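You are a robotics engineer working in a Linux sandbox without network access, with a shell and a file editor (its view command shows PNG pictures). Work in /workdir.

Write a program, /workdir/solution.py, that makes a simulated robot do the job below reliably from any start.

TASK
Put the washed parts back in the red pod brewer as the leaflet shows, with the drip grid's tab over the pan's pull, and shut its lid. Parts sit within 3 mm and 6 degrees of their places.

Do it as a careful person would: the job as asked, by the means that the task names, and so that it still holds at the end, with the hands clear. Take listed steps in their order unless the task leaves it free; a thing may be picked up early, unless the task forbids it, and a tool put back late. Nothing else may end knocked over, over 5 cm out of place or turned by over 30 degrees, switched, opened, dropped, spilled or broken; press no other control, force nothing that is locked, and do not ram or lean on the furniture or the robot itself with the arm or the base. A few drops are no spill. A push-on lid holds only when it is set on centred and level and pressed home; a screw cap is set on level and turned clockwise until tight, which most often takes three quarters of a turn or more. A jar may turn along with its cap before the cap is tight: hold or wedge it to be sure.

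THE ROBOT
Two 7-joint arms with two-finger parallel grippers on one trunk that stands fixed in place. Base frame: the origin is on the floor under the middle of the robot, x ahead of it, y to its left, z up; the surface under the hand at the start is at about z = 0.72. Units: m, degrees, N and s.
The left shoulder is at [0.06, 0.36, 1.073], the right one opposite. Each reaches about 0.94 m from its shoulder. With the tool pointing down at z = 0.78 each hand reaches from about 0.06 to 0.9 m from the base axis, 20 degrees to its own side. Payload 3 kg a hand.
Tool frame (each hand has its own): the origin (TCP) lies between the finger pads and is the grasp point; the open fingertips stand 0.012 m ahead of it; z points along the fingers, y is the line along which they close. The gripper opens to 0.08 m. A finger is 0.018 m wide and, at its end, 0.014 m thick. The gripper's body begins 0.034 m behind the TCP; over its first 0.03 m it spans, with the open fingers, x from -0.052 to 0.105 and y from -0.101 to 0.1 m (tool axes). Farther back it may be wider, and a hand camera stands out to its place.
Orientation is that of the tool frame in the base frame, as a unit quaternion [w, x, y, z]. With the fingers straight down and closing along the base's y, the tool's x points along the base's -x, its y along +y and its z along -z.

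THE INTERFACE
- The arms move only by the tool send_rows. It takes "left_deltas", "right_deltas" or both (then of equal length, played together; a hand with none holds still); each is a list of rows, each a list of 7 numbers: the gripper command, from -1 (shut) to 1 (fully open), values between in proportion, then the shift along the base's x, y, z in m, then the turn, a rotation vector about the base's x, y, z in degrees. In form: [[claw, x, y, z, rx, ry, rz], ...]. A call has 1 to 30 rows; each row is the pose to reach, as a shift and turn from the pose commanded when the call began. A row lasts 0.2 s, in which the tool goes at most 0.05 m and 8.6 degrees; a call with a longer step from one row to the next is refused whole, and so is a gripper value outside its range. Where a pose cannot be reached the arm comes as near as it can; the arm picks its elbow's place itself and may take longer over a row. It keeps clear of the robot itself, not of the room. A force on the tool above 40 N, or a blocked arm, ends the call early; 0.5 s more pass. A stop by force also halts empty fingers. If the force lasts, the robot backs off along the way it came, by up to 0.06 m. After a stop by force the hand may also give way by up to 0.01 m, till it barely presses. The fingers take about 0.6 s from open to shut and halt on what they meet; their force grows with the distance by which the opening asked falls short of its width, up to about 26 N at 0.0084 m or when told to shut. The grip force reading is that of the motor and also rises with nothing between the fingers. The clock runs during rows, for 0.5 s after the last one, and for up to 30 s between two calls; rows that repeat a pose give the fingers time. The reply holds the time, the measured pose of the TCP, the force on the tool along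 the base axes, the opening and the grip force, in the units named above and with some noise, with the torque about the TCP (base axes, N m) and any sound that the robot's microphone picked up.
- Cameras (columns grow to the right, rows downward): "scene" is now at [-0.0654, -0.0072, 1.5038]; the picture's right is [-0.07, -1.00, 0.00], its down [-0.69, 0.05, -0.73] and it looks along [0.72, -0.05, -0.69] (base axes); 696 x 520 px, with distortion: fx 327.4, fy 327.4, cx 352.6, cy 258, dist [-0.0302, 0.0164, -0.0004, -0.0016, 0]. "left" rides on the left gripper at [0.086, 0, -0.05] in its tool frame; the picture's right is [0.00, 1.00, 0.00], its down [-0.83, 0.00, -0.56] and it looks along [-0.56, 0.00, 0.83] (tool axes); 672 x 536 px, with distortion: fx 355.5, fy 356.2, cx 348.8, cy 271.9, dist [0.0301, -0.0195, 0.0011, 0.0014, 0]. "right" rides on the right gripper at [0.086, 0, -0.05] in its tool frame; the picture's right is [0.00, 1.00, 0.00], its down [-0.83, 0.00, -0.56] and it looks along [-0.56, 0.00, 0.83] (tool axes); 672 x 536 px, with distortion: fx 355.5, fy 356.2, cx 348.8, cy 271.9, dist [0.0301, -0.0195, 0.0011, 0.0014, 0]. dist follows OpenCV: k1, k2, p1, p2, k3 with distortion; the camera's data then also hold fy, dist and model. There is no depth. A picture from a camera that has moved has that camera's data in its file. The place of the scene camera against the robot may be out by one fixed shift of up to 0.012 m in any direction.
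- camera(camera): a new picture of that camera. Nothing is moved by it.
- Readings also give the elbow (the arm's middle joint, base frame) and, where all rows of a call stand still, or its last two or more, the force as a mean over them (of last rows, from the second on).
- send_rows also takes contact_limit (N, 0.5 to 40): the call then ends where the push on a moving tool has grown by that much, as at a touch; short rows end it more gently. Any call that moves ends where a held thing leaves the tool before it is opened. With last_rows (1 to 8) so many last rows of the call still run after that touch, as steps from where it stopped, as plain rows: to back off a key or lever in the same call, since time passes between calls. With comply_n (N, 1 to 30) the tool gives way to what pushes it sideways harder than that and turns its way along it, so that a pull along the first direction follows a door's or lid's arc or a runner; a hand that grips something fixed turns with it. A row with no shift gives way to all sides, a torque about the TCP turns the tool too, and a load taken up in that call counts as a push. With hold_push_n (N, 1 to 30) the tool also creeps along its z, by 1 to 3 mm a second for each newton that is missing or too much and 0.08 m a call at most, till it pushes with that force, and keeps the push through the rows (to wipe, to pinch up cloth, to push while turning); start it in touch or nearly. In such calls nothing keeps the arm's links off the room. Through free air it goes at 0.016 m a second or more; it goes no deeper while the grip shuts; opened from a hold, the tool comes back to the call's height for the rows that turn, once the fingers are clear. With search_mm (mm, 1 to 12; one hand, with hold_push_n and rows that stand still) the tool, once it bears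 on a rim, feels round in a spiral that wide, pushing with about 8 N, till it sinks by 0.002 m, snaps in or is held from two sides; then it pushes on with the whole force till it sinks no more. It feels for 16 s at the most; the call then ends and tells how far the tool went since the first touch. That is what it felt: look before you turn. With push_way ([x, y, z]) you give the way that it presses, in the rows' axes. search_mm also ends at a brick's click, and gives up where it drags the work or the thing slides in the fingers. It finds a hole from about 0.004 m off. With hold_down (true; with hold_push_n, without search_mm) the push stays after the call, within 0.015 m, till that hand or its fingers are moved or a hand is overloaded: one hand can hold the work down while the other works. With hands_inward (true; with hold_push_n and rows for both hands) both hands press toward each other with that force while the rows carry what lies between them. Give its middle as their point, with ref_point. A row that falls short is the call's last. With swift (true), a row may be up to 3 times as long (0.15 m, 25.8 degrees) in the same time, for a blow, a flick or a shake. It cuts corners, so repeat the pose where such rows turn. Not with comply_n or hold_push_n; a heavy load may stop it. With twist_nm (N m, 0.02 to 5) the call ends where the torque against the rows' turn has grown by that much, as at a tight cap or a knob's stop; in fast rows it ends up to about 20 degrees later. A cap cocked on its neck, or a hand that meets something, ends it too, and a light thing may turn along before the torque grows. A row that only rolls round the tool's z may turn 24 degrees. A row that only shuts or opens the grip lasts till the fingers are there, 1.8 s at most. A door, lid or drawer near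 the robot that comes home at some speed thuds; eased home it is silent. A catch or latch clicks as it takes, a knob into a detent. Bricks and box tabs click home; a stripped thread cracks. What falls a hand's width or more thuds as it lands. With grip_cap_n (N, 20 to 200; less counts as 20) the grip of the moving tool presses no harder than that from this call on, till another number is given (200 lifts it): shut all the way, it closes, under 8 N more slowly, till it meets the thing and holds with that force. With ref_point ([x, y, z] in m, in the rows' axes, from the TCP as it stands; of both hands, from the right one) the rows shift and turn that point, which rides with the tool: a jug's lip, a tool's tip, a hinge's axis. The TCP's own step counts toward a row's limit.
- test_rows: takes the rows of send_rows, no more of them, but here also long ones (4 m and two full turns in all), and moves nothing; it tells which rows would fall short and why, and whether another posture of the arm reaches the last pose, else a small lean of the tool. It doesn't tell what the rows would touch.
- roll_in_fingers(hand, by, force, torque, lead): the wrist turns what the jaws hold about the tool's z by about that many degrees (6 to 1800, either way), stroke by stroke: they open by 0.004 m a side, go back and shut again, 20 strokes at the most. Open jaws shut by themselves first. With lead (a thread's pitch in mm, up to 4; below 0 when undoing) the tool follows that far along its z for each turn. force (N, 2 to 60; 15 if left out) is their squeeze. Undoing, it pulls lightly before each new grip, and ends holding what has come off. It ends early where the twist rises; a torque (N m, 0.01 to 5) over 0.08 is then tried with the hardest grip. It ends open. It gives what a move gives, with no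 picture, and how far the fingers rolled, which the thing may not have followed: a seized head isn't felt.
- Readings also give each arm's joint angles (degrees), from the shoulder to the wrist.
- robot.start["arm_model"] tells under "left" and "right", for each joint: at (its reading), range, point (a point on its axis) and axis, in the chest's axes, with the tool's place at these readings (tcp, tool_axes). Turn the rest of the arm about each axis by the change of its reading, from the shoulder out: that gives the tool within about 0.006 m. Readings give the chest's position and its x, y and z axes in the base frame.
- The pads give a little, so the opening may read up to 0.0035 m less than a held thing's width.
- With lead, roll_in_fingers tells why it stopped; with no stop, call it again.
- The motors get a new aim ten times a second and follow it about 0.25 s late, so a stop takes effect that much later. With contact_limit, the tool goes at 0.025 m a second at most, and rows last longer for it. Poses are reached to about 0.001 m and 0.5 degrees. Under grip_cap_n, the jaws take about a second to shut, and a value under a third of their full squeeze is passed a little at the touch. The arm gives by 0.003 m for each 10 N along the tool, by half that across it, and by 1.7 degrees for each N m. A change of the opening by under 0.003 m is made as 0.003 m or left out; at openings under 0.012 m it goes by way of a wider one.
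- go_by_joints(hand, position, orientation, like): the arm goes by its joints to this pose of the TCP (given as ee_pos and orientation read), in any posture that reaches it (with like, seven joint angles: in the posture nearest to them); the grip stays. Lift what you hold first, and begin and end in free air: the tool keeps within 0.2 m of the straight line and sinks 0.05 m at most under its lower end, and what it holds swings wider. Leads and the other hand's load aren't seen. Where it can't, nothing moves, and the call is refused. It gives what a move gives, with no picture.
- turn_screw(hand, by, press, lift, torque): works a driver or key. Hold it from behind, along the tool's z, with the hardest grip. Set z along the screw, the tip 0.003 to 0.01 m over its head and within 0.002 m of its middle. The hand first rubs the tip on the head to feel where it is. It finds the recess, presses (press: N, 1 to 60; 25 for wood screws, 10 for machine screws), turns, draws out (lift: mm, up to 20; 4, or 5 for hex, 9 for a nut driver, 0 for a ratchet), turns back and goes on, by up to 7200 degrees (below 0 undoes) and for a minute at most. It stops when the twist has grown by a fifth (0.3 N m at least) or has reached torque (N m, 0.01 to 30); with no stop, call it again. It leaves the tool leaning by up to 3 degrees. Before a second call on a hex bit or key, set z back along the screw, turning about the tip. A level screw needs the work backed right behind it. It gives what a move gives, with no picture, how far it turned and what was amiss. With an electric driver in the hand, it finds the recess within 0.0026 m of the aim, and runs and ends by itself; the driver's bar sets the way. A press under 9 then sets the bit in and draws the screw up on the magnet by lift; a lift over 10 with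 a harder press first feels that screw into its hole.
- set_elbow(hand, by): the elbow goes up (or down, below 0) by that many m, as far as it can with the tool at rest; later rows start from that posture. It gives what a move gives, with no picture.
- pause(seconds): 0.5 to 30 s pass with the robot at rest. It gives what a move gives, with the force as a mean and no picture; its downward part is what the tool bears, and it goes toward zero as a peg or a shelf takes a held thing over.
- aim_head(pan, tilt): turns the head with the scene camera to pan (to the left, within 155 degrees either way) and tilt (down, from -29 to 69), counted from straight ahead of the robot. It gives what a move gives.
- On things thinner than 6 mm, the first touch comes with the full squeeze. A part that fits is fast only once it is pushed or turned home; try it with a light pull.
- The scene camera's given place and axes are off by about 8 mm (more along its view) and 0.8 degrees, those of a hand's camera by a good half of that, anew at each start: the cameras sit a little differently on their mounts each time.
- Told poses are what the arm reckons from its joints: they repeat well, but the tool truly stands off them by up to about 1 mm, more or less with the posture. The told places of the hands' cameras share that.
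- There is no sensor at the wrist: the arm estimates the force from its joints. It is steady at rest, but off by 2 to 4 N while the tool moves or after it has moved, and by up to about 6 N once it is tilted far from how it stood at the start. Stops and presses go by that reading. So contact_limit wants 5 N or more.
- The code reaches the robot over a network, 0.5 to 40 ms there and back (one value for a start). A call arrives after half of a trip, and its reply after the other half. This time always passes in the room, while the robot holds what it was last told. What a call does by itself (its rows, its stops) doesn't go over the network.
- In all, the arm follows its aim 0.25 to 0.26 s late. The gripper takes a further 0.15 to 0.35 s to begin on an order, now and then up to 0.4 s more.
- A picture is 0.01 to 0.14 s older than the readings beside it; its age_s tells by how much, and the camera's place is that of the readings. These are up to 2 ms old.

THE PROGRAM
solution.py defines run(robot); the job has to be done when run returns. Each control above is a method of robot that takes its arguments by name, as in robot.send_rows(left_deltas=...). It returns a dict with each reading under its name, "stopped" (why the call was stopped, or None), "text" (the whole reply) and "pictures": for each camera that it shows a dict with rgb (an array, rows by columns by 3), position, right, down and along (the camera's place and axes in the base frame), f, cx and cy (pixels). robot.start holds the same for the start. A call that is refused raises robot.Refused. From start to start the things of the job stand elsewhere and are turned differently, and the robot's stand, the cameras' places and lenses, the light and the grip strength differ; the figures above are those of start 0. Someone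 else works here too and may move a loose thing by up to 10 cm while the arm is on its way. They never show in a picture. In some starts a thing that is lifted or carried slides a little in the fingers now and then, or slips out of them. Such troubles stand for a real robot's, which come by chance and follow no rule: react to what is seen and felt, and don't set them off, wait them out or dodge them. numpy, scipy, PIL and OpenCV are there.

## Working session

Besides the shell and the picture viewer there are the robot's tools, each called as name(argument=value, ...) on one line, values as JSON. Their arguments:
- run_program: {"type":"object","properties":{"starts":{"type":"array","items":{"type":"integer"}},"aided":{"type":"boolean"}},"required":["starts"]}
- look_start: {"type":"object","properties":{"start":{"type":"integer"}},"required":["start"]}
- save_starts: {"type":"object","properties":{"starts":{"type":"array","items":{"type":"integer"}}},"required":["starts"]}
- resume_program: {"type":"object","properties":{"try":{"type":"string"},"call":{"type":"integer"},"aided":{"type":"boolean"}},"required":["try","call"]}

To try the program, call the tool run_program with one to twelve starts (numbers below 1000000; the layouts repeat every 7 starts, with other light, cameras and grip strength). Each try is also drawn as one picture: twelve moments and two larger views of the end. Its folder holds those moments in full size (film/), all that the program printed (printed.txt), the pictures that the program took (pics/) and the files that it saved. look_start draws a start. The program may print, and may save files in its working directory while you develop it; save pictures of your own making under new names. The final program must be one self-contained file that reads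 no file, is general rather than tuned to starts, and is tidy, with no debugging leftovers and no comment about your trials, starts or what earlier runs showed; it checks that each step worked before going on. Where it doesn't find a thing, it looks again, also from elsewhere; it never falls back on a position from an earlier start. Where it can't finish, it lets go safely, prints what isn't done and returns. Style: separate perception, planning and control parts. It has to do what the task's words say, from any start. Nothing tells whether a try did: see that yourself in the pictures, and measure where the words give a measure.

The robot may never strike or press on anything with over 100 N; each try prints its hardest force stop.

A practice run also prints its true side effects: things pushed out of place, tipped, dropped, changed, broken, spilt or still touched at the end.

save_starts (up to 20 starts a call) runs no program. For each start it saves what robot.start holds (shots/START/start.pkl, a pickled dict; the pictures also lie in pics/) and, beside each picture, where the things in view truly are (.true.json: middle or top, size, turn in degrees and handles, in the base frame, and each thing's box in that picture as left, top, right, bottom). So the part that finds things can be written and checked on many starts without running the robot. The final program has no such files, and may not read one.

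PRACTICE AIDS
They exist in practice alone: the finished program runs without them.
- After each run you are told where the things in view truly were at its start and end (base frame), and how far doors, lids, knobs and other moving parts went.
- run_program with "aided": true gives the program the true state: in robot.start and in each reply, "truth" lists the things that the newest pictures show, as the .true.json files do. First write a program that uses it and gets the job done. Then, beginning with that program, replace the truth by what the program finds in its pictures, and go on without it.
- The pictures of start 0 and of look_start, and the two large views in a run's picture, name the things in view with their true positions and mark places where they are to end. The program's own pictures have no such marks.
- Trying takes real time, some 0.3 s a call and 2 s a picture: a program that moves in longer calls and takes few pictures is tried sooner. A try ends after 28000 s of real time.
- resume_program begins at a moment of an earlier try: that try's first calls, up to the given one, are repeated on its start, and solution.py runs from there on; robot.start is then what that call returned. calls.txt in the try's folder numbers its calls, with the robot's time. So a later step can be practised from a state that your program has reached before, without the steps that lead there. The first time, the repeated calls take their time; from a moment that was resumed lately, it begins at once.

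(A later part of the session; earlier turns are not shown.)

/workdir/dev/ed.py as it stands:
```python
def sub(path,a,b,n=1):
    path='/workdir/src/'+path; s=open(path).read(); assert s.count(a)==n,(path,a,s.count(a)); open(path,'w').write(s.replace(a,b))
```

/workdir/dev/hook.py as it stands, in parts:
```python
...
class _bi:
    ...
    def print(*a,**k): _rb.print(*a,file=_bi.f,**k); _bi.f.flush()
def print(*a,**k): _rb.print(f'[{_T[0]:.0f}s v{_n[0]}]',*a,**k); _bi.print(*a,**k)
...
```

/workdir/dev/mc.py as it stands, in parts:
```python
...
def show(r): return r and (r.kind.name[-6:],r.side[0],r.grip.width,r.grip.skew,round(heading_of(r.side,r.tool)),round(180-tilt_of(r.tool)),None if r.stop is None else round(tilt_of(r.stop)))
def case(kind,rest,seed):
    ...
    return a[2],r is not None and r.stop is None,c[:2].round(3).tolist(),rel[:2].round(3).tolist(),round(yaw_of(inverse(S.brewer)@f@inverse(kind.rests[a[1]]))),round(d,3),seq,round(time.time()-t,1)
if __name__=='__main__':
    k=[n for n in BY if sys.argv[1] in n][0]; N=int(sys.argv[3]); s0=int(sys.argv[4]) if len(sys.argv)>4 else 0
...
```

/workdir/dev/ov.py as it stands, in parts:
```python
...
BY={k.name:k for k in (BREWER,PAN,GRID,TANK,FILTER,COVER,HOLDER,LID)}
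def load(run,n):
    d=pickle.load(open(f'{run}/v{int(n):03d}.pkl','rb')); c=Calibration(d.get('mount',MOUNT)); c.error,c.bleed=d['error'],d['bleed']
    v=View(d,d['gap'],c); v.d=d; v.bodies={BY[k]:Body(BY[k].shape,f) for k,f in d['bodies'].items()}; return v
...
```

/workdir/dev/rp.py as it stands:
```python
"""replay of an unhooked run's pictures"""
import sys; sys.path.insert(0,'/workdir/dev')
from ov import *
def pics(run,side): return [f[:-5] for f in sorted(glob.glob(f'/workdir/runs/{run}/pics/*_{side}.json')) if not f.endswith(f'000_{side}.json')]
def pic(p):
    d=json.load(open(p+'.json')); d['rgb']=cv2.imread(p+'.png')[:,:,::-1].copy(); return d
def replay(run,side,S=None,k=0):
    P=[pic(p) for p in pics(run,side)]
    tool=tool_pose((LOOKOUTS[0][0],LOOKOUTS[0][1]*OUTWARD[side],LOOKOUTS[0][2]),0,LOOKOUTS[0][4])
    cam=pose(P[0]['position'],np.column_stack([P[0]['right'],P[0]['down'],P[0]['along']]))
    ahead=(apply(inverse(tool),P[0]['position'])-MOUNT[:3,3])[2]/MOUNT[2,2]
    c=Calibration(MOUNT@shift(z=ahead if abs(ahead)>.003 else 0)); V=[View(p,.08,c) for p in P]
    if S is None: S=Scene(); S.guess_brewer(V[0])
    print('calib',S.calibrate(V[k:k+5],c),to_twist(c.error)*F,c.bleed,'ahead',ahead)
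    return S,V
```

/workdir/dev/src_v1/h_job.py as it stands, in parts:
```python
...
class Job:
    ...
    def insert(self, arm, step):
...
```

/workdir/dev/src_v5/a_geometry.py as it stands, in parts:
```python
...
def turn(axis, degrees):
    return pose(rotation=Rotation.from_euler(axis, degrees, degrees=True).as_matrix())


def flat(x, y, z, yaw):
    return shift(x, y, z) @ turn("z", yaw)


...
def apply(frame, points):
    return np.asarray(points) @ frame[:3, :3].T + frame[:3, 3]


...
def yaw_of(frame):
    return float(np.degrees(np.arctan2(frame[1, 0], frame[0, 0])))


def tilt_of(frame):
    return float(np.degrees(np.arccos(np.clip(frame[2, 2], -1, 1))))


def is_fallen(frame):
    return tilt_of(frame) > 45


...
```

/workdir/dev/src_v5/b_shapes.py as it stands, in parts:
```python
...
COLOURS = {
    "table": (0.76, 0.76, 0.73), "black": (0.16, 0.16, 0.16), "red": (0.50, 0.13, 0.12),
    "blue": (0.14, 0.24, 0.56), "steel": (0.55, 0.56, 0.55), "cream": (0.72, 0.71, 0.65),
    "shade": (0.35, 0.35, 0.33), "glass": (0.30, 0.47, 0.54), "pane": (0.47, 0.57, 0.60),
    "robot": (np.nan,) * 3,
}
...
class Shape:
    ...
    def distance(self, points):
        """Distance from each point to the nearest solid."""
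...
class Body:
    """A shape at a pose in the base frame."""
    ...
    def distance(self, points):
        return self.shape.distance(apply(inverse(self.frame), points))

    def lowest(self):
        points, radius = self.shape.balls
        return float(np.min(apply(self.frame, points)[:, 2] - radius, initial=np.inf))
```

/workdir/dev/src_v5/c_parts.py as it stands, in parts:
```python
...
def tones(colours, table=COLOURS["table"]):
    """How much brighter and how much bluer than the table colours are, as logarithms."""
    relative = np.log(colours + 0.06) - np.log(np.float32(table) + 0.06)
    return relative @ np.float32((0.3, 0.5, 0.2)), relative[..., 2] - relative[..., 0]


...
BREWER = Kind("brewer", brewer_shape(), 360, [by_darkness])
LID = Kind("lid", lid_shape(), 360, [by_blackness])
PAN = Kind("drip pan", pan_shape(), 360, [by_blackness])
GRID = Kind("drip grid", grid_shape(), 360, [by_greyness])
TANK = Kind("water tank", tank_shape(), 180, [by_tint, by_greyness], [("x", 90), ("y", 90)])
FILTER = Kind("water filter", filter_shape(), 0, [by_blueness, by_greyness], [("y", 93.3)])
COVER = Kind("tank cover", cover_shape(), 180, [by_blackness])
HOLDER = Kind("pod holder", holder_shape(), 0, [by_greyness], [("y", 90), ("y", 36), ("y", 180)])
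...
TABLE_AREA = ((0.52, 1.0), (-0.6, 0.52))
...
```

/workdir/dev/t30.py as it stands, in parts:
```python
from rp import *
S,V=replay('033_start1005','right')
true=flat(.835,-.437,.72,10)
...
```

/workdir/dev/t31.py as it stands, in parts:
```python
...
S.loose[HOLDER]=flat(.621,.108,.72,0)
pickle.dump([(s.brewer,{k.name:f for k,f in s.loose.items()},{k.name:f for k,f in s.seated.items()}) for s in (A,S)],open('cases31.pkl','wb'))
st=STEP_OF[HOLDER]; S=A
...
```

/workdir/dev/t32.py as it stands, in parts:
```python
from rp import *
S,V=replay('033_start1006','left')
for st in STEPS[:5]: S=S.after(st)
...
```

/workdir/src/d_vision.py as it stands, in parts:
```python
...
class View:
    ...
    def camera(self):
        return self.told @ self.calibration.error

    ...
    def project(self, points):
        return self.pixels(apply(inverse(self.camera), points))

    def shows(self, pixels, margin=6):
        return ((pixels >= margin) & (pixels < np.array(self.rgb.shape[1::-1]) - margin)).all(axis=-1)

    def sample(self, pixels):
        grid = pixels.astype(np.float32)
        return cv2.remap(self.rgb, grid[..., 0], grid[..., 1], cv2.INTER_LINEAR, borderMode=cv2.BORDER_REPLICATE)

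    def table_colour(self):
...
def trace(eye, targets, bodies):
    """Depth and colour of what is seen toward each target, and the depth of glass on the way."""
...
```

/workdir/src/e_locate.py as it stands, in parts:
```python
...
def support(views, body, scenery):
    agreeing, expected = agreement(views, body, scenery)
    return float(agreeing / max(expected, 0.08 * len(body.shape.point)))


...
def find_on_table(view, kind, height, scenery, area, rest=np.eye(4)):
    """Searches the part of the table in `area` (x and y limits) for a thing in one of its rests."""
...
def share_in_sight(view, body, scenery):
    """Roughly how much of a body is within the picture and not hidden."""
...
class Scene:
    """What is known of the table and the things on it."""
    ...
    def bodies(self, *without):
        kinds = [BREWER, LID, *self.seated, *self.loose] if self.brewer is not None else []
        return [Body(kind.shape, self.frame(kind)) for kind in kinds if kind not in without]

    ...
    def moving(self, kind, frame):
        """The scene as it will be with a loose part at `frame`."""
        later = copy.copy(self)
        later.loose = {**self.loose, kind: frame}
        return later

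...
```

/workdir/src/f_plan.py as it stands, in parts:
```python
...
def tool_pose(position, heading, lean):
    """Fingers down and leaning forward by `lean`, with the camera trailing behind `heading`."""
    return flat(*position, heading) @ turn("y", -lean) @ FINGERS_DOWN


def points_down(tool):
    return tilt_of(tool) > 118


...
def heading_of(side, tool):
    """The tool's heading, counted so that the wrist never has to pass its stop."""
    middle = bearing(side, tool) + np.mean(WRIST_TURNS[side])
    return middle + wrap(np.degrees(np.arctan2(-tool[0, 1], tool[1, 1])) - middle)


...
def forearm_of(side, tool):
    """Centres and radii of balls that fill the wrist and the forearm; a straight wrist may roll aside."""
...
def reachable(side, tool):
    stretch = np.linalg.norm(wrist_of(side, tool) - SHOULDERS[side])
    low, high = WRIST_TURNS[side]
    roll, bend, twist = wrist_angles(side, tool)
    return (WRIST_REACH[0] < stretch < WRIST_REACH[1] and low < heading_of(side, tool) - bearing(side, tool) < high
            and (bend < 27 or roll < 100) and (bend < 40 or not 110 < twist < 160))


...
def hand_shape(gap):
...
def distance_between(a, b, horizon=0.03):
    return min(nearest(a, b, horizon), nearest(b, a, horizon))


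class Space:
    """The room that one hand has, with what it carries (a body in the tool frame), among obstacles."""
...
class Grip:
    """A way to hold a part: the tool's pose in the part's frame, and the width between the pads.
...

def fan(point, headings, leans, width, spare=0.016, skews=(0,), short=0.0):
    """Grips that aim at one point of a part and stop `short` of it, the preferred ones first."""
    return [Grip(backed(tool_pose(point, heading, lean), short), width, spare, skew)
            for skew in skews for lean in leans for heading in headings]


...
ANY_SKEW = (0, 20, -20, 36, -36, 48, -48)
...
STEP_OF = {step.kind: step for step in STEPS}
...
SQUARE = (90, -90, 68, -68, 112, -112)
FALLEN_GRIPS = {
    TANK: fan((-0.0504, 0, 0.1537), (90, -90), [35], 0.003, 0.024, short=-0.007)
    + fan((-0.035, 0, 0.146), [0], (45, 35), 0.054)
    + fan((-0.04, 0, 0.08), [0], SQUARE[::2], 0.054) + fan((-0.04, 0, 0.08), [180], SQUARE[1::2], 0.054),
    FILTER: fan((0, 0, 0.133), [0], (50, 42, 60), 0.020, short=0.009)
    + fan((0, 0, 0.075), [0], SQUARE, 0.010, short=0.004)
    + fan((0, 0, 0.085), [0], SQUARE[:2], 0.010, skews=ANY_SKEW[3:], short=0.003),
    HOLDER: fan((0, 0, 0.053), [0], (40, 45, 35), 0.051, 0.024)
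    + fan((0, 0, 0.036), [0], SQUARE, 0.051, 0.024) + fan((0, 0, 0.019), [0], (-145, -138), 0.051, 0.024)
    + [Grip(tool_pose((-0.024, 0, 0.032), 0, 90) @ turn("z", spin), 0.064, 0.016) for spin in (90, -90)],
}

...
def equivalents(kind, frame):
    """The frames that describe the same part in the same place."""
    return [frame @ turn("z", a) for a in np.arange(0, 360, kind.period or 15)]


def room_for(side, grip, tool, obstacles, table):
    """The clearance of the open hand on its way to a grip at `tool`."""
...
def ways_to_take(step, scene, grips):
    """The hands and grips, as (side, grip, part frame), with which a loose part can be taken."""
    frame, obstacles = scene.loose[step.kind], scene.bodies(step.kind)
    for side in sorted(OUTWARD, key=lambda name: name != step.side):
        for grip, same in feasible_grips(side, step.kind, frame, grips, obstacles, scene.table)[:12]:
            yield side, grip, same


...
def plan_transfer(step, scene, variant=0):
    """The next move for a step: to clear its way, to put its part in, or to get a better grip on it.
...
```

```bash
cd /workdir && python3 - <<'E'
import sys; sys.path.insert(0,'dev')
from ed import sub
sub('f_plan.py','''def fan(point, headings''','''def lengthwise(point, length):
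    """Grips from the side on the two ends of a round part."""
    return [Grip(tool_pose(point, 0, 90) @ turn("z", spin), length, 0.016) for spin in (90, -90)]


def fan(point, headings''')
sub('f_plan.py','''    + fan((0, 0, 0.085), [0], SQUARE[:2], 0.010, skews=ANY_SKEW[3:], short=0.003),
''','''    + fan((0, 0, 0.022), [0], SQUARE, 0.032) + fan((0, 0, 0.135), [0], SQUARE, 0.020, short=0.004)
    + fan((0, 0, 0.085), [0], SQUARE[:2], 0.010, skews=ANY_SKEW[3:], short=0.003)
    + lengthwise((-0.018, 0, 0.023), 0.044),
''')
sub('f_plan.py','''    + [Grip(tool_pose((-0.024, 0, 0.032), 0, 90) @ turn("z", spin), 0.064, 0.016) for spin in (90, -90)],
''','''    + lengthwise((-0.024, 0, 0.032), 0.064),
''')
E
cd dev; cat > t33.py <<'E'
from mc import *
C=pickle.load(open('cases31.pkl','rb'))
S=Scene(); S.brewer=C[1][0]; S.loose={BY[k]:f for k,f in C[1][1].items()}; S.seated={BY[k]:f for k,f in C[1][2].items()}
st=STEP_OF[FILTER]
print([(s,round(heading_of(s,f@g.tool)),round(180-tilt_of(f@g.tool)),FALLEN_GRIPS[FILTER].index(g)) for s,g,f in ways_to_take(st,S,FALLEN_GRIPS[FILTER])])
for i in range(6):
    t=time.time(); r=plan_transfer(st,S); print(show(r),time.time()-t)
    if r is None or r.stop is None: break
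    S=S.moving(r.kind,r.stop)
E
python3 t33.py; time python3 mc.py filter 1 60
```

```text
[('right', 107, 30, 30), ('right', -73, 45, 29)]
('filter', 'r', 0.044, 0, 107, 30, 93) 4.397566795349121
('filter', 'r', 0.02, 0, 0, 33, 0) 0.8570022583007812
('filter', 'r', 0.02, 0, 40, 15, None) 0.9195611476898193
water filter rest 1 ok 42 of 60 max time 16.4 moves [ 0  0  8 33  1]
   8 False [0.896, -0.134] [0.178, -0.125] 110 0.04 [None] 5.3
   12 False [0.882, -0.092] [0.158, -0.134] -131 0.043 [None] 5.5
   15 False [0.839, -0.145] [0.123, -0.143] -158 0.018 [None] 5.5
   16 False [0.852, -0.057] [0.166, 0.015] 121 0.022 [None] 5.6
   19 False [0.876, -0.13] [0.14, -0.168] -174 0.036 [None] 5.6
   20 False [0.838, -0.034] [0.156, -0.056] -80 0.024 [None] 5.5
   24 False [0.806, -0.215] [0.128, -0.151] -152 0.029 [None] 5.7
   34 False [0.858, -0.141] [0.14, -0.164] 35 0.042 [None] 5.6
   36 False [0.859, -0.101] [0.138, -0.097] -123 0.008 [None] 5.4
   38 False [0.878, -0.066] [0.178, 0.007] 129 0.021 [None] 5.6
   44 False [0.869, -0.129] [0.198, -0.053] -176 0.019 [None] 5.7
   47 False [0.889, -0.151] [0.148, -0.192] -124 0.06 [None] 5.7
   51 False [0.829, -0.134] [0.16, -0.066] 122 0.008 [None] 5.7
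   53 False [0.836, -0.171] [0.092, -0.191] -163 0.044 [None] 6.5
   54 False [0.89, -0.015] [0.186, -0.062] 177 0.009 [None] 5.5
   55 False [0.857, -0.13] [0.143, -0.153] -116 0.044 [None] 5.5
   58 False [0.849, -0.1] [0.172, -0.028] -58 0.016 [None] 5.6
   59 False [0.891, -0.095] [0.196, -0.02] 164 0.018 [None] 5.7
real	3m11.064s
user	6m16.304s
sys	0m0.096s
```

```bash
cd /workdir/dev; cat > t34.py <<'E'
from mc import *
for seed in (24,34,47,53,15,19):
    S,st,d=case(FILTER,1,seed); f=S.loose[FILTER]; ob=S.bodies(FILTER)
    print(seed,'knob',apply(f,(0,0,.135))[:2],'foot',f[:2,3],'brewer',S.brewer[:2,3],round(yaw_of(S.brewer)))
    R=[]
    for i,g in enumerate(FALLEN_GRIPS[FILTER]):
        for same in equivalents(FILTER,f):
            t=same@g.approach
            if points_down(t) and reachable('right',t):
                sp=Space('right',g.opening,ob,S.table); c,r=forearm_of('right',t); hb=Body(sp.moving[0].shape,t)
                R.append((round(room_for('right',g,t,ob,S.table),4),i,round(heading_of('right',t)),round(180-tilt_of(t)),'hand',round(min(distance_between(hb,o) for o in ob),3),'low',round(hb.lowest()-.72,3),'arm',round(min(np.min(o.distance(c)-r) for o in ob),3)))
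    R.sort(reverse=True); print(len(R)); [print('   ',*r) for r in R[:4]]
E
python3 t34.py
```

```text
24 knob [ 0.75 -0.24] foot [ 0.87 -0.19] brewer [ 0.7  -0.05] -8
86
    0.0006 28 69 15 hand 0.003 low -0.002 arm 0.003
    0.0 24 57 15 hand 0.0 low -0.003 arm 0.003
    -0.0019 24 56 15 hand -0.044 low -0.005 arm -0.039
    -0.0019 22 -17 15 hand 0.009 low -0.005 arm 0.003
34 knob [ 0.89 -0.09] foot [ 0.82 -0.2 ] brewer [ 0.67 -0.03] 19
32
    -0.0017 9 55 15 hand -0.014 low -0.005 arm -0.053
    -0.0026 13 55 24 hand -0.004 low -0.006 arm -0.033
    -0.0026 13 53 24 hand 0.0 low -0.006 arm 0.019
    -0.0038 3 56 30 hand -0.043 low -0.007 arm -0.07
47 knob [ 0.87 -0.21] foot [ 0.91 -0.08] brewer [ 0.69 -0.01] 16
29
    -0.0028 16 71 15 hand 0.025 low -0.006 arm -0.045
    -0.0038 4 70 30 hand -0.018 low -0.007 arm -0.045
    -0.0046 18 71 29 hand 0.009 low -0.008 arm 0.005
    -0.0064 26 19 30 hand -0.01 low -0.009 arm -0.039
53 knob [ 0.78 -0.2 ] foot [ 0.9  -0.14] brewer [ 0.71 -0.  ] 12
56
    0.0 6 30 29 hand 0.0 low -0.003 arm 0.003
    -0.0019 24 66 15 hand -0.011 low -0.005 arm -0.03
    -0.0024 28 78 15 hand -0.011 low -0.005 arm -0.03
    -0.0028 16 30 15 hand 0.0 low -0.006 arm 0.023
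15 knob [ 0.78 -0.16] foot [ 0.91 -0.12] brewer [0.73 0.01] -6
34
    -0.0019 24 52 15 hand -0.047 low -0.005 arm -0.038
    -0.0024 28 65 15 hand -0.047 low -0.005 arm -0.038
    -0.0028 16 17 15 hand -0.002 low -0.006 arm 0.007
    -0.0028 16 15 15 hand -0.038 low -0.006 arm -0.014
19 knob [ 0.82 -0.15] foot [ 0.94 -0.1 ] brewer [ 0.69 -0.01] 16
17
    -0.0028 16 23 15 hand -0.004 low -0.006 arm -0.002
    -0.0028 16 21 15 hand -0.035 low -0.006 arm -0.059
    -0.0046 18 23 29 hand -0.004 low -0.008 arm -0.018
    -0.0046 18 21 29 hand -0.03 low -0.008 arm -0.013
```

```bash
cd /workdir/dev; cat > t35.py <<'E'
from rp import *
import collections
def devs(view,body,scenery):
    shares=np.array(list(itertools.product(np.linspace(0.05,0.95,9),repeat=3)))
    points=apply(body.frame,body.shape.bounds[0]+shares*np.ptp(body.shape.bounds,axis=0))
    eye,pixels=view.camera[:3,3],view.project(points)
    depth,colour,_=trace(eye,points,[body]); other,_,glass=trace(eye,points,[view.fingers,*scenery])
    seen=(depth<np.minimum(other,glass))&view.shows(pixels); out=[]
    for tone in np.unique(colour[seen],axis=0):
        m=seen&(colour==tone).all(axis=1)
        actual=np.median(view.sample(pixels[m][None])[0],axis=0)
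        out.append(([k for k,c in COLOURS.items() if tuple(tone)==c][0],m.sum(),*np.subtract(tones(actual,view.table_colour()),tones(tone))))
    return out
if __name__=='__main__':
    D=collections.defaultdict(list)
    for run in sorted(glob.glob('/workdir/runs/03[12]_*')+glob.glob('/workdir/runs/02[6789]_*')):
        for f in sorted(glob.glob(run+'/v*.pkl'))[10::2]:
            v=load(run,f[-7:-4])
            for k,b in v.bodies.items():
                if k in (BREWER,LID,TANK) or k.name in v.d['seated'] or k.name==v.d['load']: continue
                sc=[x for x in v.bodies.values() if x is not b]+[Body(hand_shape(v.d['hand'][0]),v.d['hand'][1])]
                if share_in_sight(v,b,sc)<.6 or support([v],b,sc)<.55: continue
                for name,n,a,c in devs(v,b,sc):
                    if n>=8: D[k.name,name,is_fallen(b.frame)].append((a,c,n))
    for key,x in sorted(D.items()):
        x=np.array(x); print(key,len(x),'bright',np.percentile(x[:,0],[0,2,50,98,100]),'blue',np.percentile(x[:,1],[0,2,50,98,100]),'n',np.median(x[:,2]))
    S,V=replay('033_start1006','left'); v=V[-2]
    for rest in HOLDER.rests:
        q,f=find_on_table(v,HOLDER,S.table,S.bodies(),TABLE_AREA,rest); print(q,devs(v,Body(HOLDER.shape,f),S.bodies()))
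    print(devs(v,Body(HOLDER.shape,flat(.694,.375,.72,90)@HOLDER.rests[1]),S.bodies()))
    S,V=replay('033_start1005','right'); v=V[3]
    for k in (PAN,GRID,HOLDER,COVER,FILTER):
        q,f=find_on_table(v,k,S.table,S.bodies(),TABLE_AREA); print(k.name,q,f[:2,3],devs(v,Body(k.shape,f),S.bodies()))
E
time python3 t35.py
```

```text
('drip grid', 'steel', False) 186 bright [-0.31 -0.27 -0.05  0.12  0.19] blue [-0.06 -0.05 -0.02  0.02  0.02] n 523.5
('drip pan', 'black', False) 107 bright [-0.3  -0.29 -0.13  0.38  0.39] blue [-0.02 -0.01  0.02  0.03  0.04] n 611.0
('pod holder', 'black', False) 31 bright [-0.3  -0.27 -0.02  0.56  0.75] blue [-0.25 -0.2  -0.1  -0.05 -0.04] n 15.0
('pod holder', 'black', True) 7 bright [0.11 0.11 0.19 0.32 0.33] blue [-0.08 -0.08 -0.01  0.01  0.01] n 26.0
('pod holder', 'cream', False) 148 bright [-0.55 -0.53 -0.17  0.15  0.19] blue [-0.18 -0.14  0.01  0.03  0.04] n 657.0
('pod holder', 'cream', True) 9 bright [-0.04 -0.03  0.07  0.15  0.15] blue [0.02 0.02 0.03 0.04 0.04] n 678.0
('tank cover', 'black', False) 121 bright [-0.06 -0.05  0.09  0.53  0.55] blue [-0.01 -0.01  0.01  0.03  0.03] n 644.0
('water filter', 'black', False) 142 bright [0.32 0.38 0.62 0.82 0.92] blue [-0.05 -0.04  0.    0.03  0.04] n 32.5
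('water filter', 'blue', False) 149 bright [0.12 0.14 0.32 0.42 0.46] blue [-0.39 -0.38 -0.25 -0.16 -0.16] n 221.0
('water filter', 'cream', False) 149 bright [-0.01  0.02  0.14  0.28  0.32] blue [0.03 0.04 0.06 0.07 0.08] n 206.0
calib True [ 0.07  5.33 -9.38 -0.63 -0.27  0.1 ] 0.15058065655415773 ahead 0.00033169932795427617
0.3790322580645161 [('black', np.int64(1), np.float64(1.0639571308479083), np.float64(-0.05377945303916931)), ('cream', np.int64(687), np.float64(-0.8739857636285301), np.float64(-0.31497520217286007))]
0.6442307692307693 [('black', np.int64(55), np.float64(1.2531532145426048), np.float64(-0.07949323952198029)), ('cream', np.int64(612), np.float64(0.13983382658238455), np.float64(0.029096275478736))]
0.6258992805755396 [('black', np.int64(54), np.float64(1.0272091388091815), np.float64(-0.05220809578895569)), ('cream', np.int64(652), np.float64(0.14070329443688437), np.float64(0.028641559094325142))]
0.45569620253164556 [('black', np.int64(228), np.float64(0.2546078025684131), np.float64(-0.46172475814819336)), ('cream', np.int64(457), np.float64(-0.8227217756104942), np.float64(-0.2587609888015832))]
[('black', np.int64(119), np.float64(0.13894236677739746), np.float64(-0.03761088848114014)), ('cream', np.int64(540), np.float64(0.16786400602335974), np.float64(0.04072649768008335))]
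calib True [ 0.59 -1.29 -9.57  0.1   0.13  0.54] 0.36118166588126616 ahead -0.0003438854056078222
drip pan 1.0 [0.69 0.22] [('black', np.int64(668), np.float64(0.395484930215813), np.float64(-0.022332191467285156))]
drip grid 0.21300448430493274 [ 0.92 -0.23] [('steel', np.int64(619), np.float64(-0.5467778536247808), np.float64(-0.03559613227844238))]
pod holder 0.594059405940594 [0.73 0.12] [('cream', np.int64(651), np.float64(0.032319616537046875), np.float64(-0.03370739528523342))]
tank cover 0.9743589743589743 [ 0.92 -0.23] [('black', np.int64(626), np.float64(0.4458020984515918), np.float64(-0.035195887088775635))]
water filter 0.9832402234636871 [ 0.72 -0.21] [('blue', np.int64(222), np.float64(0.537983964010691), np.float64(-0.38525394245042066)), ('black', np.int64(50), np.float64(0.7672826706752551), np.float64(-0.014522254467010498)), ('cream', np.int64(174), np.float64(0.06681721355902895), np.float64(0.05717564365281208))]
real	1m6.996s
user	1m4.854s
sys	0m1.236s
```

save_starts(starts=[2000,2001,2002,2003,2004,2005,2006,2007,2008,2009,2010,2011,2012,2013,2014,2015,2016,2017,2018,2019])

```text
shots/2000: start.pkl, pics/000_scene.true.json, pics/000_right.true.json, pics/000_left.true.json
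shots/2001: start.pkl, pics/000_scene.true.json, pics/000_right.true.json, pics/000_left.true.json
shots/2002: start.pkl, pics/000_scene.true.json, pics/000_right.true.json, pics/000_left.true.json
shots/2003: start.pkl, pics/000_scene.true.json, pics/000_right.true.json, pics/000_left.true.json
shots/2004: start.pkl, pics/000_scene.true.json, pics/000_right.true.json, pics/000_left.true.json
shots/2005: start.pkl, pics/000_scene.true.json, pics/000_right.true.json, pics/000_left.true.json
shots/2006: start.pkl, pics/000_scene.true.json, pics/000_right.true.json, pics/000_left.true.json
shots/2007: start.pkl, pics/000_scene.true.json, pics/000_right.true.json, pics/000_left.true.json
shots/2008: start.pkl, pics/000_scene.true.json, pics/000_right.true.json, pics/000_left.true.json
shots/2009: start.pkl, pics/000_scene.true.json, pics/000_right.true.json, pics/000_left.true.json
shots/2010: start.pkl, pics/000_scene.true.json, pics/000_right.true.json, pics/000_left.true.json
shots/2011: start.pkl, pics/000_scene.true.json, pics/000_right.true.json, pics/000_left.true.json
shots/2012: start.pkl, pics/000_scene.true.json, pics/000_right.true.json, pics/000_left.true.json
shots/2013: start.pkl, pics/000_scene.true.json, pics/000_right.true.json, pics/000_left.true.json
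shots/2014: start.pkl, pics/000_scene.true.json, pics/000_right.true.json, pics/000_left.true.json
shots/2015: start.pkl, pics/000_scene.true.json, pics/000_right.true.json, pics/000_left.true.json
shots/2016: start.pkl, pics/000_scene.true.json, pics/000_right.true.json, pics/000_left.true.json
shots/2017: start.pkl, pics/000_scene.true.json, pics/000_right.true.json, pics/000_left.true.json
shots/2018: start.pkl, pics/000_scene.true.json, pics/000_right.true.json, pics/000_left.true.json
shots/2019: start.pkl, pics/000_scene.true.json, pics/000_right.true.json, pics/000_left.true.json
```

```bash
du -sh /workdir/shots/2000; df -h /workdir | tail -1
```

```text
4.5M	/workdir/shots/2000
/dev/vda        252G   12G   70G  14% /
```

save_starts(starts=[2020,2021,2022,2023,2024,2025,2026,2027,2028,2029,2030,2031,2032,2033,2034,2035,2036,2037,2038,2039])

```text
shots/2020: start.pkl, pics/000_scene.true.json, pics/000_right.true.json, pics/000_left.true.json
shots/2021: start.pkl, pics/000_scene.true.json, pics/000_right.true.json, pics/000_left.true.json
shots/2022: start.pkl, pics/000_scene.true.json, pics/000_right.true.json, pics/000_left.true.json
shots/2023: start.pkl, pics/000_scene.true.json, pics/000_right.true.json, pics/000_left.true.json
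shots/2024: start.pkl, pics/000_scene.true.json, pics/000_right.true.json, pics/000_left.true.json
shots/2025: start.pkl, pics/000_scene.true.json, pics/000_right.true.json, pics/000_left.true.json
shots/2026: start.pkl, pics/000_scene.true.json, pics/000_right.true.json, pics/000_left.true.json
shots/2027: start.pkl, pics/000_scene.true.json, pics/000_right.true.json, pics/000_left.true.json
shots/2028: start.pkl, pics/000_scene.true.json, pics/000_right.true.json, pics/000_left.true.json
shots/2029: start.pkl, pics/000_scene.true.json, pics/000_right.true.json, pics/000_left.true.json
shots/2030: start.pkl, pics/000_scene.true.json, pics/000_right.true.json, pics/000_left.true.json
shots/2031: start.pkl, pics/000_scene.true.json, pics/000_right.true.json, pics/000_left.true.json
shots/2032: start.pkl, pics/000_scene.true.json, pics/000_right.true.json, pics/000_left.true.json
shots/2033: start.pkl, pics/000_scene.true.json, pics/000_right.true.json, pics/000_left.true.json
shots/2034: start.pkl, pics/000_scene.true.json, pics/000_right.true.json, pics/000_left.true.json
shots/2035: start.pkl, pics/000_scene.true.json, pics/000_right.true.json, pics/000_left.true.json
shots/2036: start.pkl, pics/000_scene.true.json, pics/000_right.true.json, pics/000_left.true.json
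shots/2037: start.pkl, pics/000_scene.true.json, pics/000_right.true.json, pics/000_left.true.json
shots/2038: start.pkl, pics/000_scene.true.json, pics/000_right.true.json, pics/000_left.true.json
shots/2039: start.pkl, pics/000_scene.true.json, pics/000_right.true.json, pics/000_left.true.json
```

save_starts(starts=[2040,2041,2042,2043,2044,2045,2046,2047,2048,2049,2050,2051,2052,2053,2054,2055,2056,2057,2058,2059])

```text
shots/2040: start.pkl, pics/000_scene.true.json, pics/000_right.true.json, pics/000_left.true.json
shots/2041: start.pkl, pics/000_scene.true.json, pics/000_right.true.json, pics/000_left.true.json
shots/2042: start.pkl, pics/000_scene.true.json, pics/000_right.true.json, pics/000_left.true.json
shots/2043: start.pkl, pics/000_scene.true.json, pics/000_right.true.json, pics/000_left.true.json
shots/2044: start.pkl, pics/000_scene.true.json, pics/000_right.true.json, pics/000_left.true.json
shots/2045: start.pkl, pics/000_scene.true.json, pics/000_right.true.json, pics/000_left.true.json
shots/2046: start.pkl, pics/000_scene.true.json, pics/000_right.true.json, pics/000_left.true.json
shots/2047: start.pkl, pics/000_scene.true.json, pics/000_right.true.json, pics/000_left.true.json
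shots/2048: start.pkl, pics/000_scene.true.json, pics/000_right.true.json, pics/000_left.true.json
shots/2049: start.pkl, pics/000_scene.true.json, pics/000_right.true.json, pics/000_left.true.json
shots/2050: start.pkl, pics/000_scene.true.json, pics/000_right.true.json, pics/000_left.true.json
shots/2051: start.pkl, pics/000_scene.true.json, pics/000_right.true.json, pics/000_left.true.json
shots/2052: start.pkl, pics/000_scene.true.json, pics/000_right.true.json, pics/000_left.true.json
shots/2053: start.pkl, pics/000_scene.true.json, pics/000_right.true.json, pics/000_left.true.json
shots/2054: start.pkl, pics/000_scene.true.json, pics/000_right.true.json, pics/000_left.true.json
shots/2055: start.pkl, pics/000_scene.true.json, pics/000_right.true.json, pics/000_left.true.json
shots/2056: start.pkl, pics/000_scene.true.json, pics/000_right.true.json, pics/000_left.true.json
shots/2057: start.pkl, pics/000_scene.true.json, pics/000_right.true.json, pics/000_left.true.json
shots/2058: start.pkl, pics/000_scene.true.json, pics/000_right.true.json, pics/000_left.true.json
shots/2059: start.pkl, pics/000_scene.true.json, pics/000_right.true.json, pics/000_left.true.json
```

save_starts(starts=[2060,2061,2062,2063,2064,2065,2066,2067,2068,2069,2070,2071,2072,2073,2074,2075,2076,2077,2078,2079])

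```text
shots/2060: start.pkl, pics/000_scene.true.json, pics/000_right.true.json, pics/000_left.true.json
shots/2061: start.pkl, pics/000_scene.true.json, pics/000_right.true.json, pics/000_left.true.json
shots/2062: start.pkl, pics/000_scene.true.json, pics/000_right.true.json, pics/000_left.true.json
shots/2063: start.pkl, pics/000_scene.true.json, pics/000_right.true.json, pics/000_left.true.json
shots/2064: start.pkl, pics/000_scene.true.json, pics/000_right.true.json, pics/000_left.true.json
shots/2065: start.pkl, pics/000_scene.true.json, pics/000_right.true.json, pics/000_left.true.json
shots/2066: start.pkl, pics/000_scene.true.json, pics/000_right.true.json, pics/000_left.true.json
shots/2067: start.pkl, pics/000_scene.true.json, pics/000_right.true.json, pics/000_left.true.json
shots/2068: start.pkl, pics/000_scene.true.json, pics/000_right.true.json, pics/000_left.true.json
shots/2069: start.pkl, pics/000_scene.true.json, pics/000_right.true.json, pics/000_left.true.json
shots/2070: start.pkl, pics/000_scene.true.json, pics/000_right.true.json, pics/000_left.true.json
shots/2071: start.pkl, pics/000_scene.true.json, pics/000_right.true.json, pics/000_left.true.json
shots/2072: start.pkl, pics/000_scene.true.json, pics/000_right.true.json, pics/000_left.true.json
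shots/2073: start.pkl, pics/000_scene.true.json, pics/000_right.true.json, pics/000_left.true.json
shots/2074: start.pkl, pics/000_scene.true.json, pics/000_right.true.json, pics/000_left.true.json
shots/2075: start.pkl, pics/000_scene.true.json, pics/000_right.true.json, pics/000_left.true.json
shots/2076: start.pkl, pics/000_scene.true.json, pics/000_right.true.json, pics/000_left.true.json
shots/2077: start.pkl, pics/000_scene.true.json, pics/000_right.true.json, pics/000_left.true.json
shots/2078: start.pkl, pics/000_scene.true.json, pics/000_right.true.json, pics/000_left.true.json
shots/2079: start.pkl, pics/000_scene.true.json, pics/000_right.true.json, pics/000_left.true.json
```

save_starts(starts=[2080,2081,2082,2083,2084,2085,2086,2087,2088,2089,2090,2091,2092,2093,2094,2095,2096,2097,2098,2099])

```text
shots/2080: start.pkl, pics/000_scene.true.json, pics/000_right.true.json, pics/000_left.true.json
shots/2081: start.pkl, pics/000_scene.true.json, pics/000_right.true.json, pics/000_left.true.json
shots/2082: start.pkl, pics/000_scene.true.json, pics/000_right.true.json, pics/000_left.true.json
shots/2083: start.pkl, pics/000_scene.true.json, pics/000_right.true.json, pics/000_left.true.json
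shots/2084: start.pkl, pics/000_scene.true.json, pics/000_right.true.json, pics/000_left.true.json
shots/2085: start.pkl, pics/000_scene.true.json, pics/000_right.true.json, pics/000_left.true.json
shots/2086: start.pkl, pics/000_scene.true.json, pics/000_right.true.json, pics/000_left.true.json
shots/2087: start.pkl, pics/000_scene.true.json, pics/000_right.true.json, pics/000_left.true.json
shots/2088: start.pkl, pics/000_scene.true.json, pics/000_right.true.json, pics/000_left.true.json
shots/2089: start.pkl, pics/000_scene.true.json, pics/000_right.true.json, pics/000_left.true.json
shots/2090: start.pkl, pics/000_scene.true.json, pics/000_right.true.json, pics/000_left.true.json
shots/2091: start.pkl, pics/000_scene.true.json, pics/000_right.true.json, pics/000_left.true.json
shots/2092: start.pkl, pics/000_scene.true.json, pics/000_right.true.json, pics/000_left.true.json
shots/2093: start.pkl, pics/000_scene.true.json, pics/000_right.true.json, pics/000_left.true.json
shots/2094: start.pkl, pics/000_scene.true.json, pics/000_right.true.json, pics/000_left.true.json
shots/2095: start.pkl, pics/000_scene.true.json, pics/000_right.true.json, pics/000_left.true.json
shots/2096: start.pkl, pics/000_scene.true.json, pics/000_right.true.json, pics/000_left.true.json
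shots/2097: start.pkl, pics/000_scene.true.json, pics/000_right.true.json, pics/000_left.true.json
shots/2098: start.pkl, pics/000_scene.true.json, pics/000_right.true.json, pics/000_left.true.json
shots/2099: start.pkl, pics/000_scene.true.json, pics/000_right.true.json, pics/000_left.true.json
```

```bash
cd /workdir; cat > dev/expo2.py <<'E'
import cv2,numpy as np,glob,re,collections
R=[]
seen=set()
for d in sorted(glob.glob('/workdir/shots/*'))+sorted(glob.glob('/workdir/runs/*_start*')):
    n=int(re.findall(r'(\d+)$',d)[0])
    if n in seen or not glob.glob(f'{d}/pics/000_left.png') or not glob.glob(f'{d}/pics/000_scene.png'): continue
    seen.add(n)
    for side in ('left','right','scene'):
        im=cv2.imread(f'{d}/pics/000_{side}.png').astype(np.float32); g=im.mean(axis=2)
        hp=np.abs(g-cv2.GaussianBlur(g,(0,0),1.5))
        R.append((side,n,np.median(g),np.log(im[...,0].mean()/im[...,2].mean()),np.median(hp),np.percentile(hp,99.5)/np.median(g)))
print(len(seen))
for side in ('left','right','scene'):
    A=np.array([r[1:] for r in R if r[0]==side])
    for j,name in ((1,'bright'),(2,'cast'),(3,'noise'),(4,'sharp')):
        rel=np.array([a[j]/np.median(A[A[:,0]%7==a[0]%7,j]) if j!=2 else a[j] for a in A]); o=np.argsort(rel)
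        print(side,name,[(int(A[i,0]),round(float(rel[i]),2)) for i in o[:4]],[(int(A[i,0]),round(float(rel[i]),2)) for i in o[-5:]])
E
python3 dev/expo2.py
```

```text
197
left bright [(35, 0.77), (2032, 0.79), (2083, 0.81), (10, 0.81)] [(1012, 1.22), (2, 1.23), (2042, 1.24), (2096, 1.31), (1005, 1.35)]
left cast [(44, -0.3), (42, -0.26), (2072, -0.25), (2039, -0.24)] [(41, 0.01), (834567, 0.02), (2046, 0.02), (2099, 0.03), (2034, 0.06)]
left noise [(1005, 0.52), (2010, 0.6), (2035, 0.61), (8, 0.61)] [(2034, 1.73), (11, 1.73), (2062, 1.75), (2026, 1.86), (45, 1.88)]
left sharp [(2, 0.58), (2049, 0.58), (834567, 0.59), (2038, 0.59)] [(2041, 1.52), (2045, 1.54), (2013, 1.55), (52, 1.58), (2062, 1.86)]
right bright [(2086, 0.78), (39, 0.79), (1004, 0.81), (2040, 0.81)] [(2025, 1.25), (2087, 1.27), (2020, 1.28), (2089, 1.44), (1005, 1.6)]
right cast [(2072, -0.28), (44, -0.26), (55, -0.26), (2084, -0.26)] [(34, -0.01), (2044, -0.01), (2024, 0.02), (2022, 0.02), (2097, 0.03)]
right noise [(2068, 0.57), (1005, 0.59), (2047, 0.59), (2045, 0.6)] [(6, 1.68), (67, 1.7), (13, 1.72), (2060, 1.74), (2072, 1.89)]
right sharp [(1001, 0.58), (2046, 0.59), (2011, 0.6), (2042, 0.6)] [(2080, 1.54), (15, 1.54), (2026, 1.55), (6, 1.57), (2094, 1.68)]
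scene bright [(2010, 0.79), (2099, 0.82), (2032, 0.84), (1010, 0.86)] [(2040, 1.19), (2030, 1.23), (2005, 1.29), (2019, 1.36), (20, 1.42)]
scene cast [(2096, -0.28), (2070, -0.27), (27, -0.25), (2058, -0.24)] [(2023, 0.0), (58, 0.01), (2049, 0.01), (2048, 0.01), (2006, 0.04)]
scene noise [(2010, 0.54), (43, 0.57), (57, 0.58), (66, 0.6)] [(2007, 1.82), (2091, 1.85), (2077, 1.92), (5, 1.94), (2070, 2.04)]
scene sharp [(1009, 0.7), (28, 0.71), (2003, 0.72), (2079, 0.72)] [(68, 1.38), (987654, 1.38), (2077, 1.4), (2032, 1.47), (33, 1.53)]
```

```bash
cd /workdir; python3 - <<'E'
import cv2,numpy as np,glob
A=sorted(glob.glob('runs/033_start1005/pics/*_right.png')); B=sorted(glob.glob('runs/033_start1012/pics/*_right.png'))
for i in (0,1,2,4):
    a,b=(cv2.GaussianBlur(cv2.imread(f[i]).astype(np.float32),(0,0),3)[...,2] for f in (A,B))
    flat=(np.abs(cv2.Laplacian(b,-1,ksize=5))<6)
    print([(lo,int(np.median(a[m]))) for lo in range(20,230,15) for m in [flat&(abs(b-lo)<3)] if m.sum()>30])
im=cv2.imread(A[1]); print(np.percentile(im[100:200,200:300].reshape(-1,3),[1,10,50,90],axis=0))
ims=[cv2.imread(f)[::-1,::-1] for f in ('shots/2089/pics/000_right.png','shots/2096/pics/000_left.png',A[12],A[-12])]
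cv2.imwrite('dev/m2.png',np.vstack([np.hstack(ims[i:i+2]) for i in (0,2)]))
E
```

```text
[(20, 83), (35, 112), (50, 242), (65, 238), (80, 238), (95, 253), (110, 254), (125, 254), (140, 254), (155, 254), (170, 254), (185, 254), (200, 249)]
[(20, 54), (35, 86), (50, 238), (65, 82), (80, 174), (95, 216), (110, 245), (125, 252), (140, 254), (155, 254), (170, 254), (185, 254), (200, 254)]
[(20, 57), (35, 78), (50, 113), (65, 132), (80, 159), (95, 187), (110, 206), (125, 235), (140, 253), (155, 254), (170, 254), (185, 254), (200, 254), (215, 254)]
[(20, 55), (35, 84), (50, 169), (65, 127), (80, 160), (95, 205), (110, 236), (125, 253), (140, 254), (155, 254), (170, 254), (185, 254), (200, 254), (215, 254)]
[[251. 251. 251.]
 [253. 253. 253.]
 [255. 255. 255.]
 [255. 255. 255.]]
```

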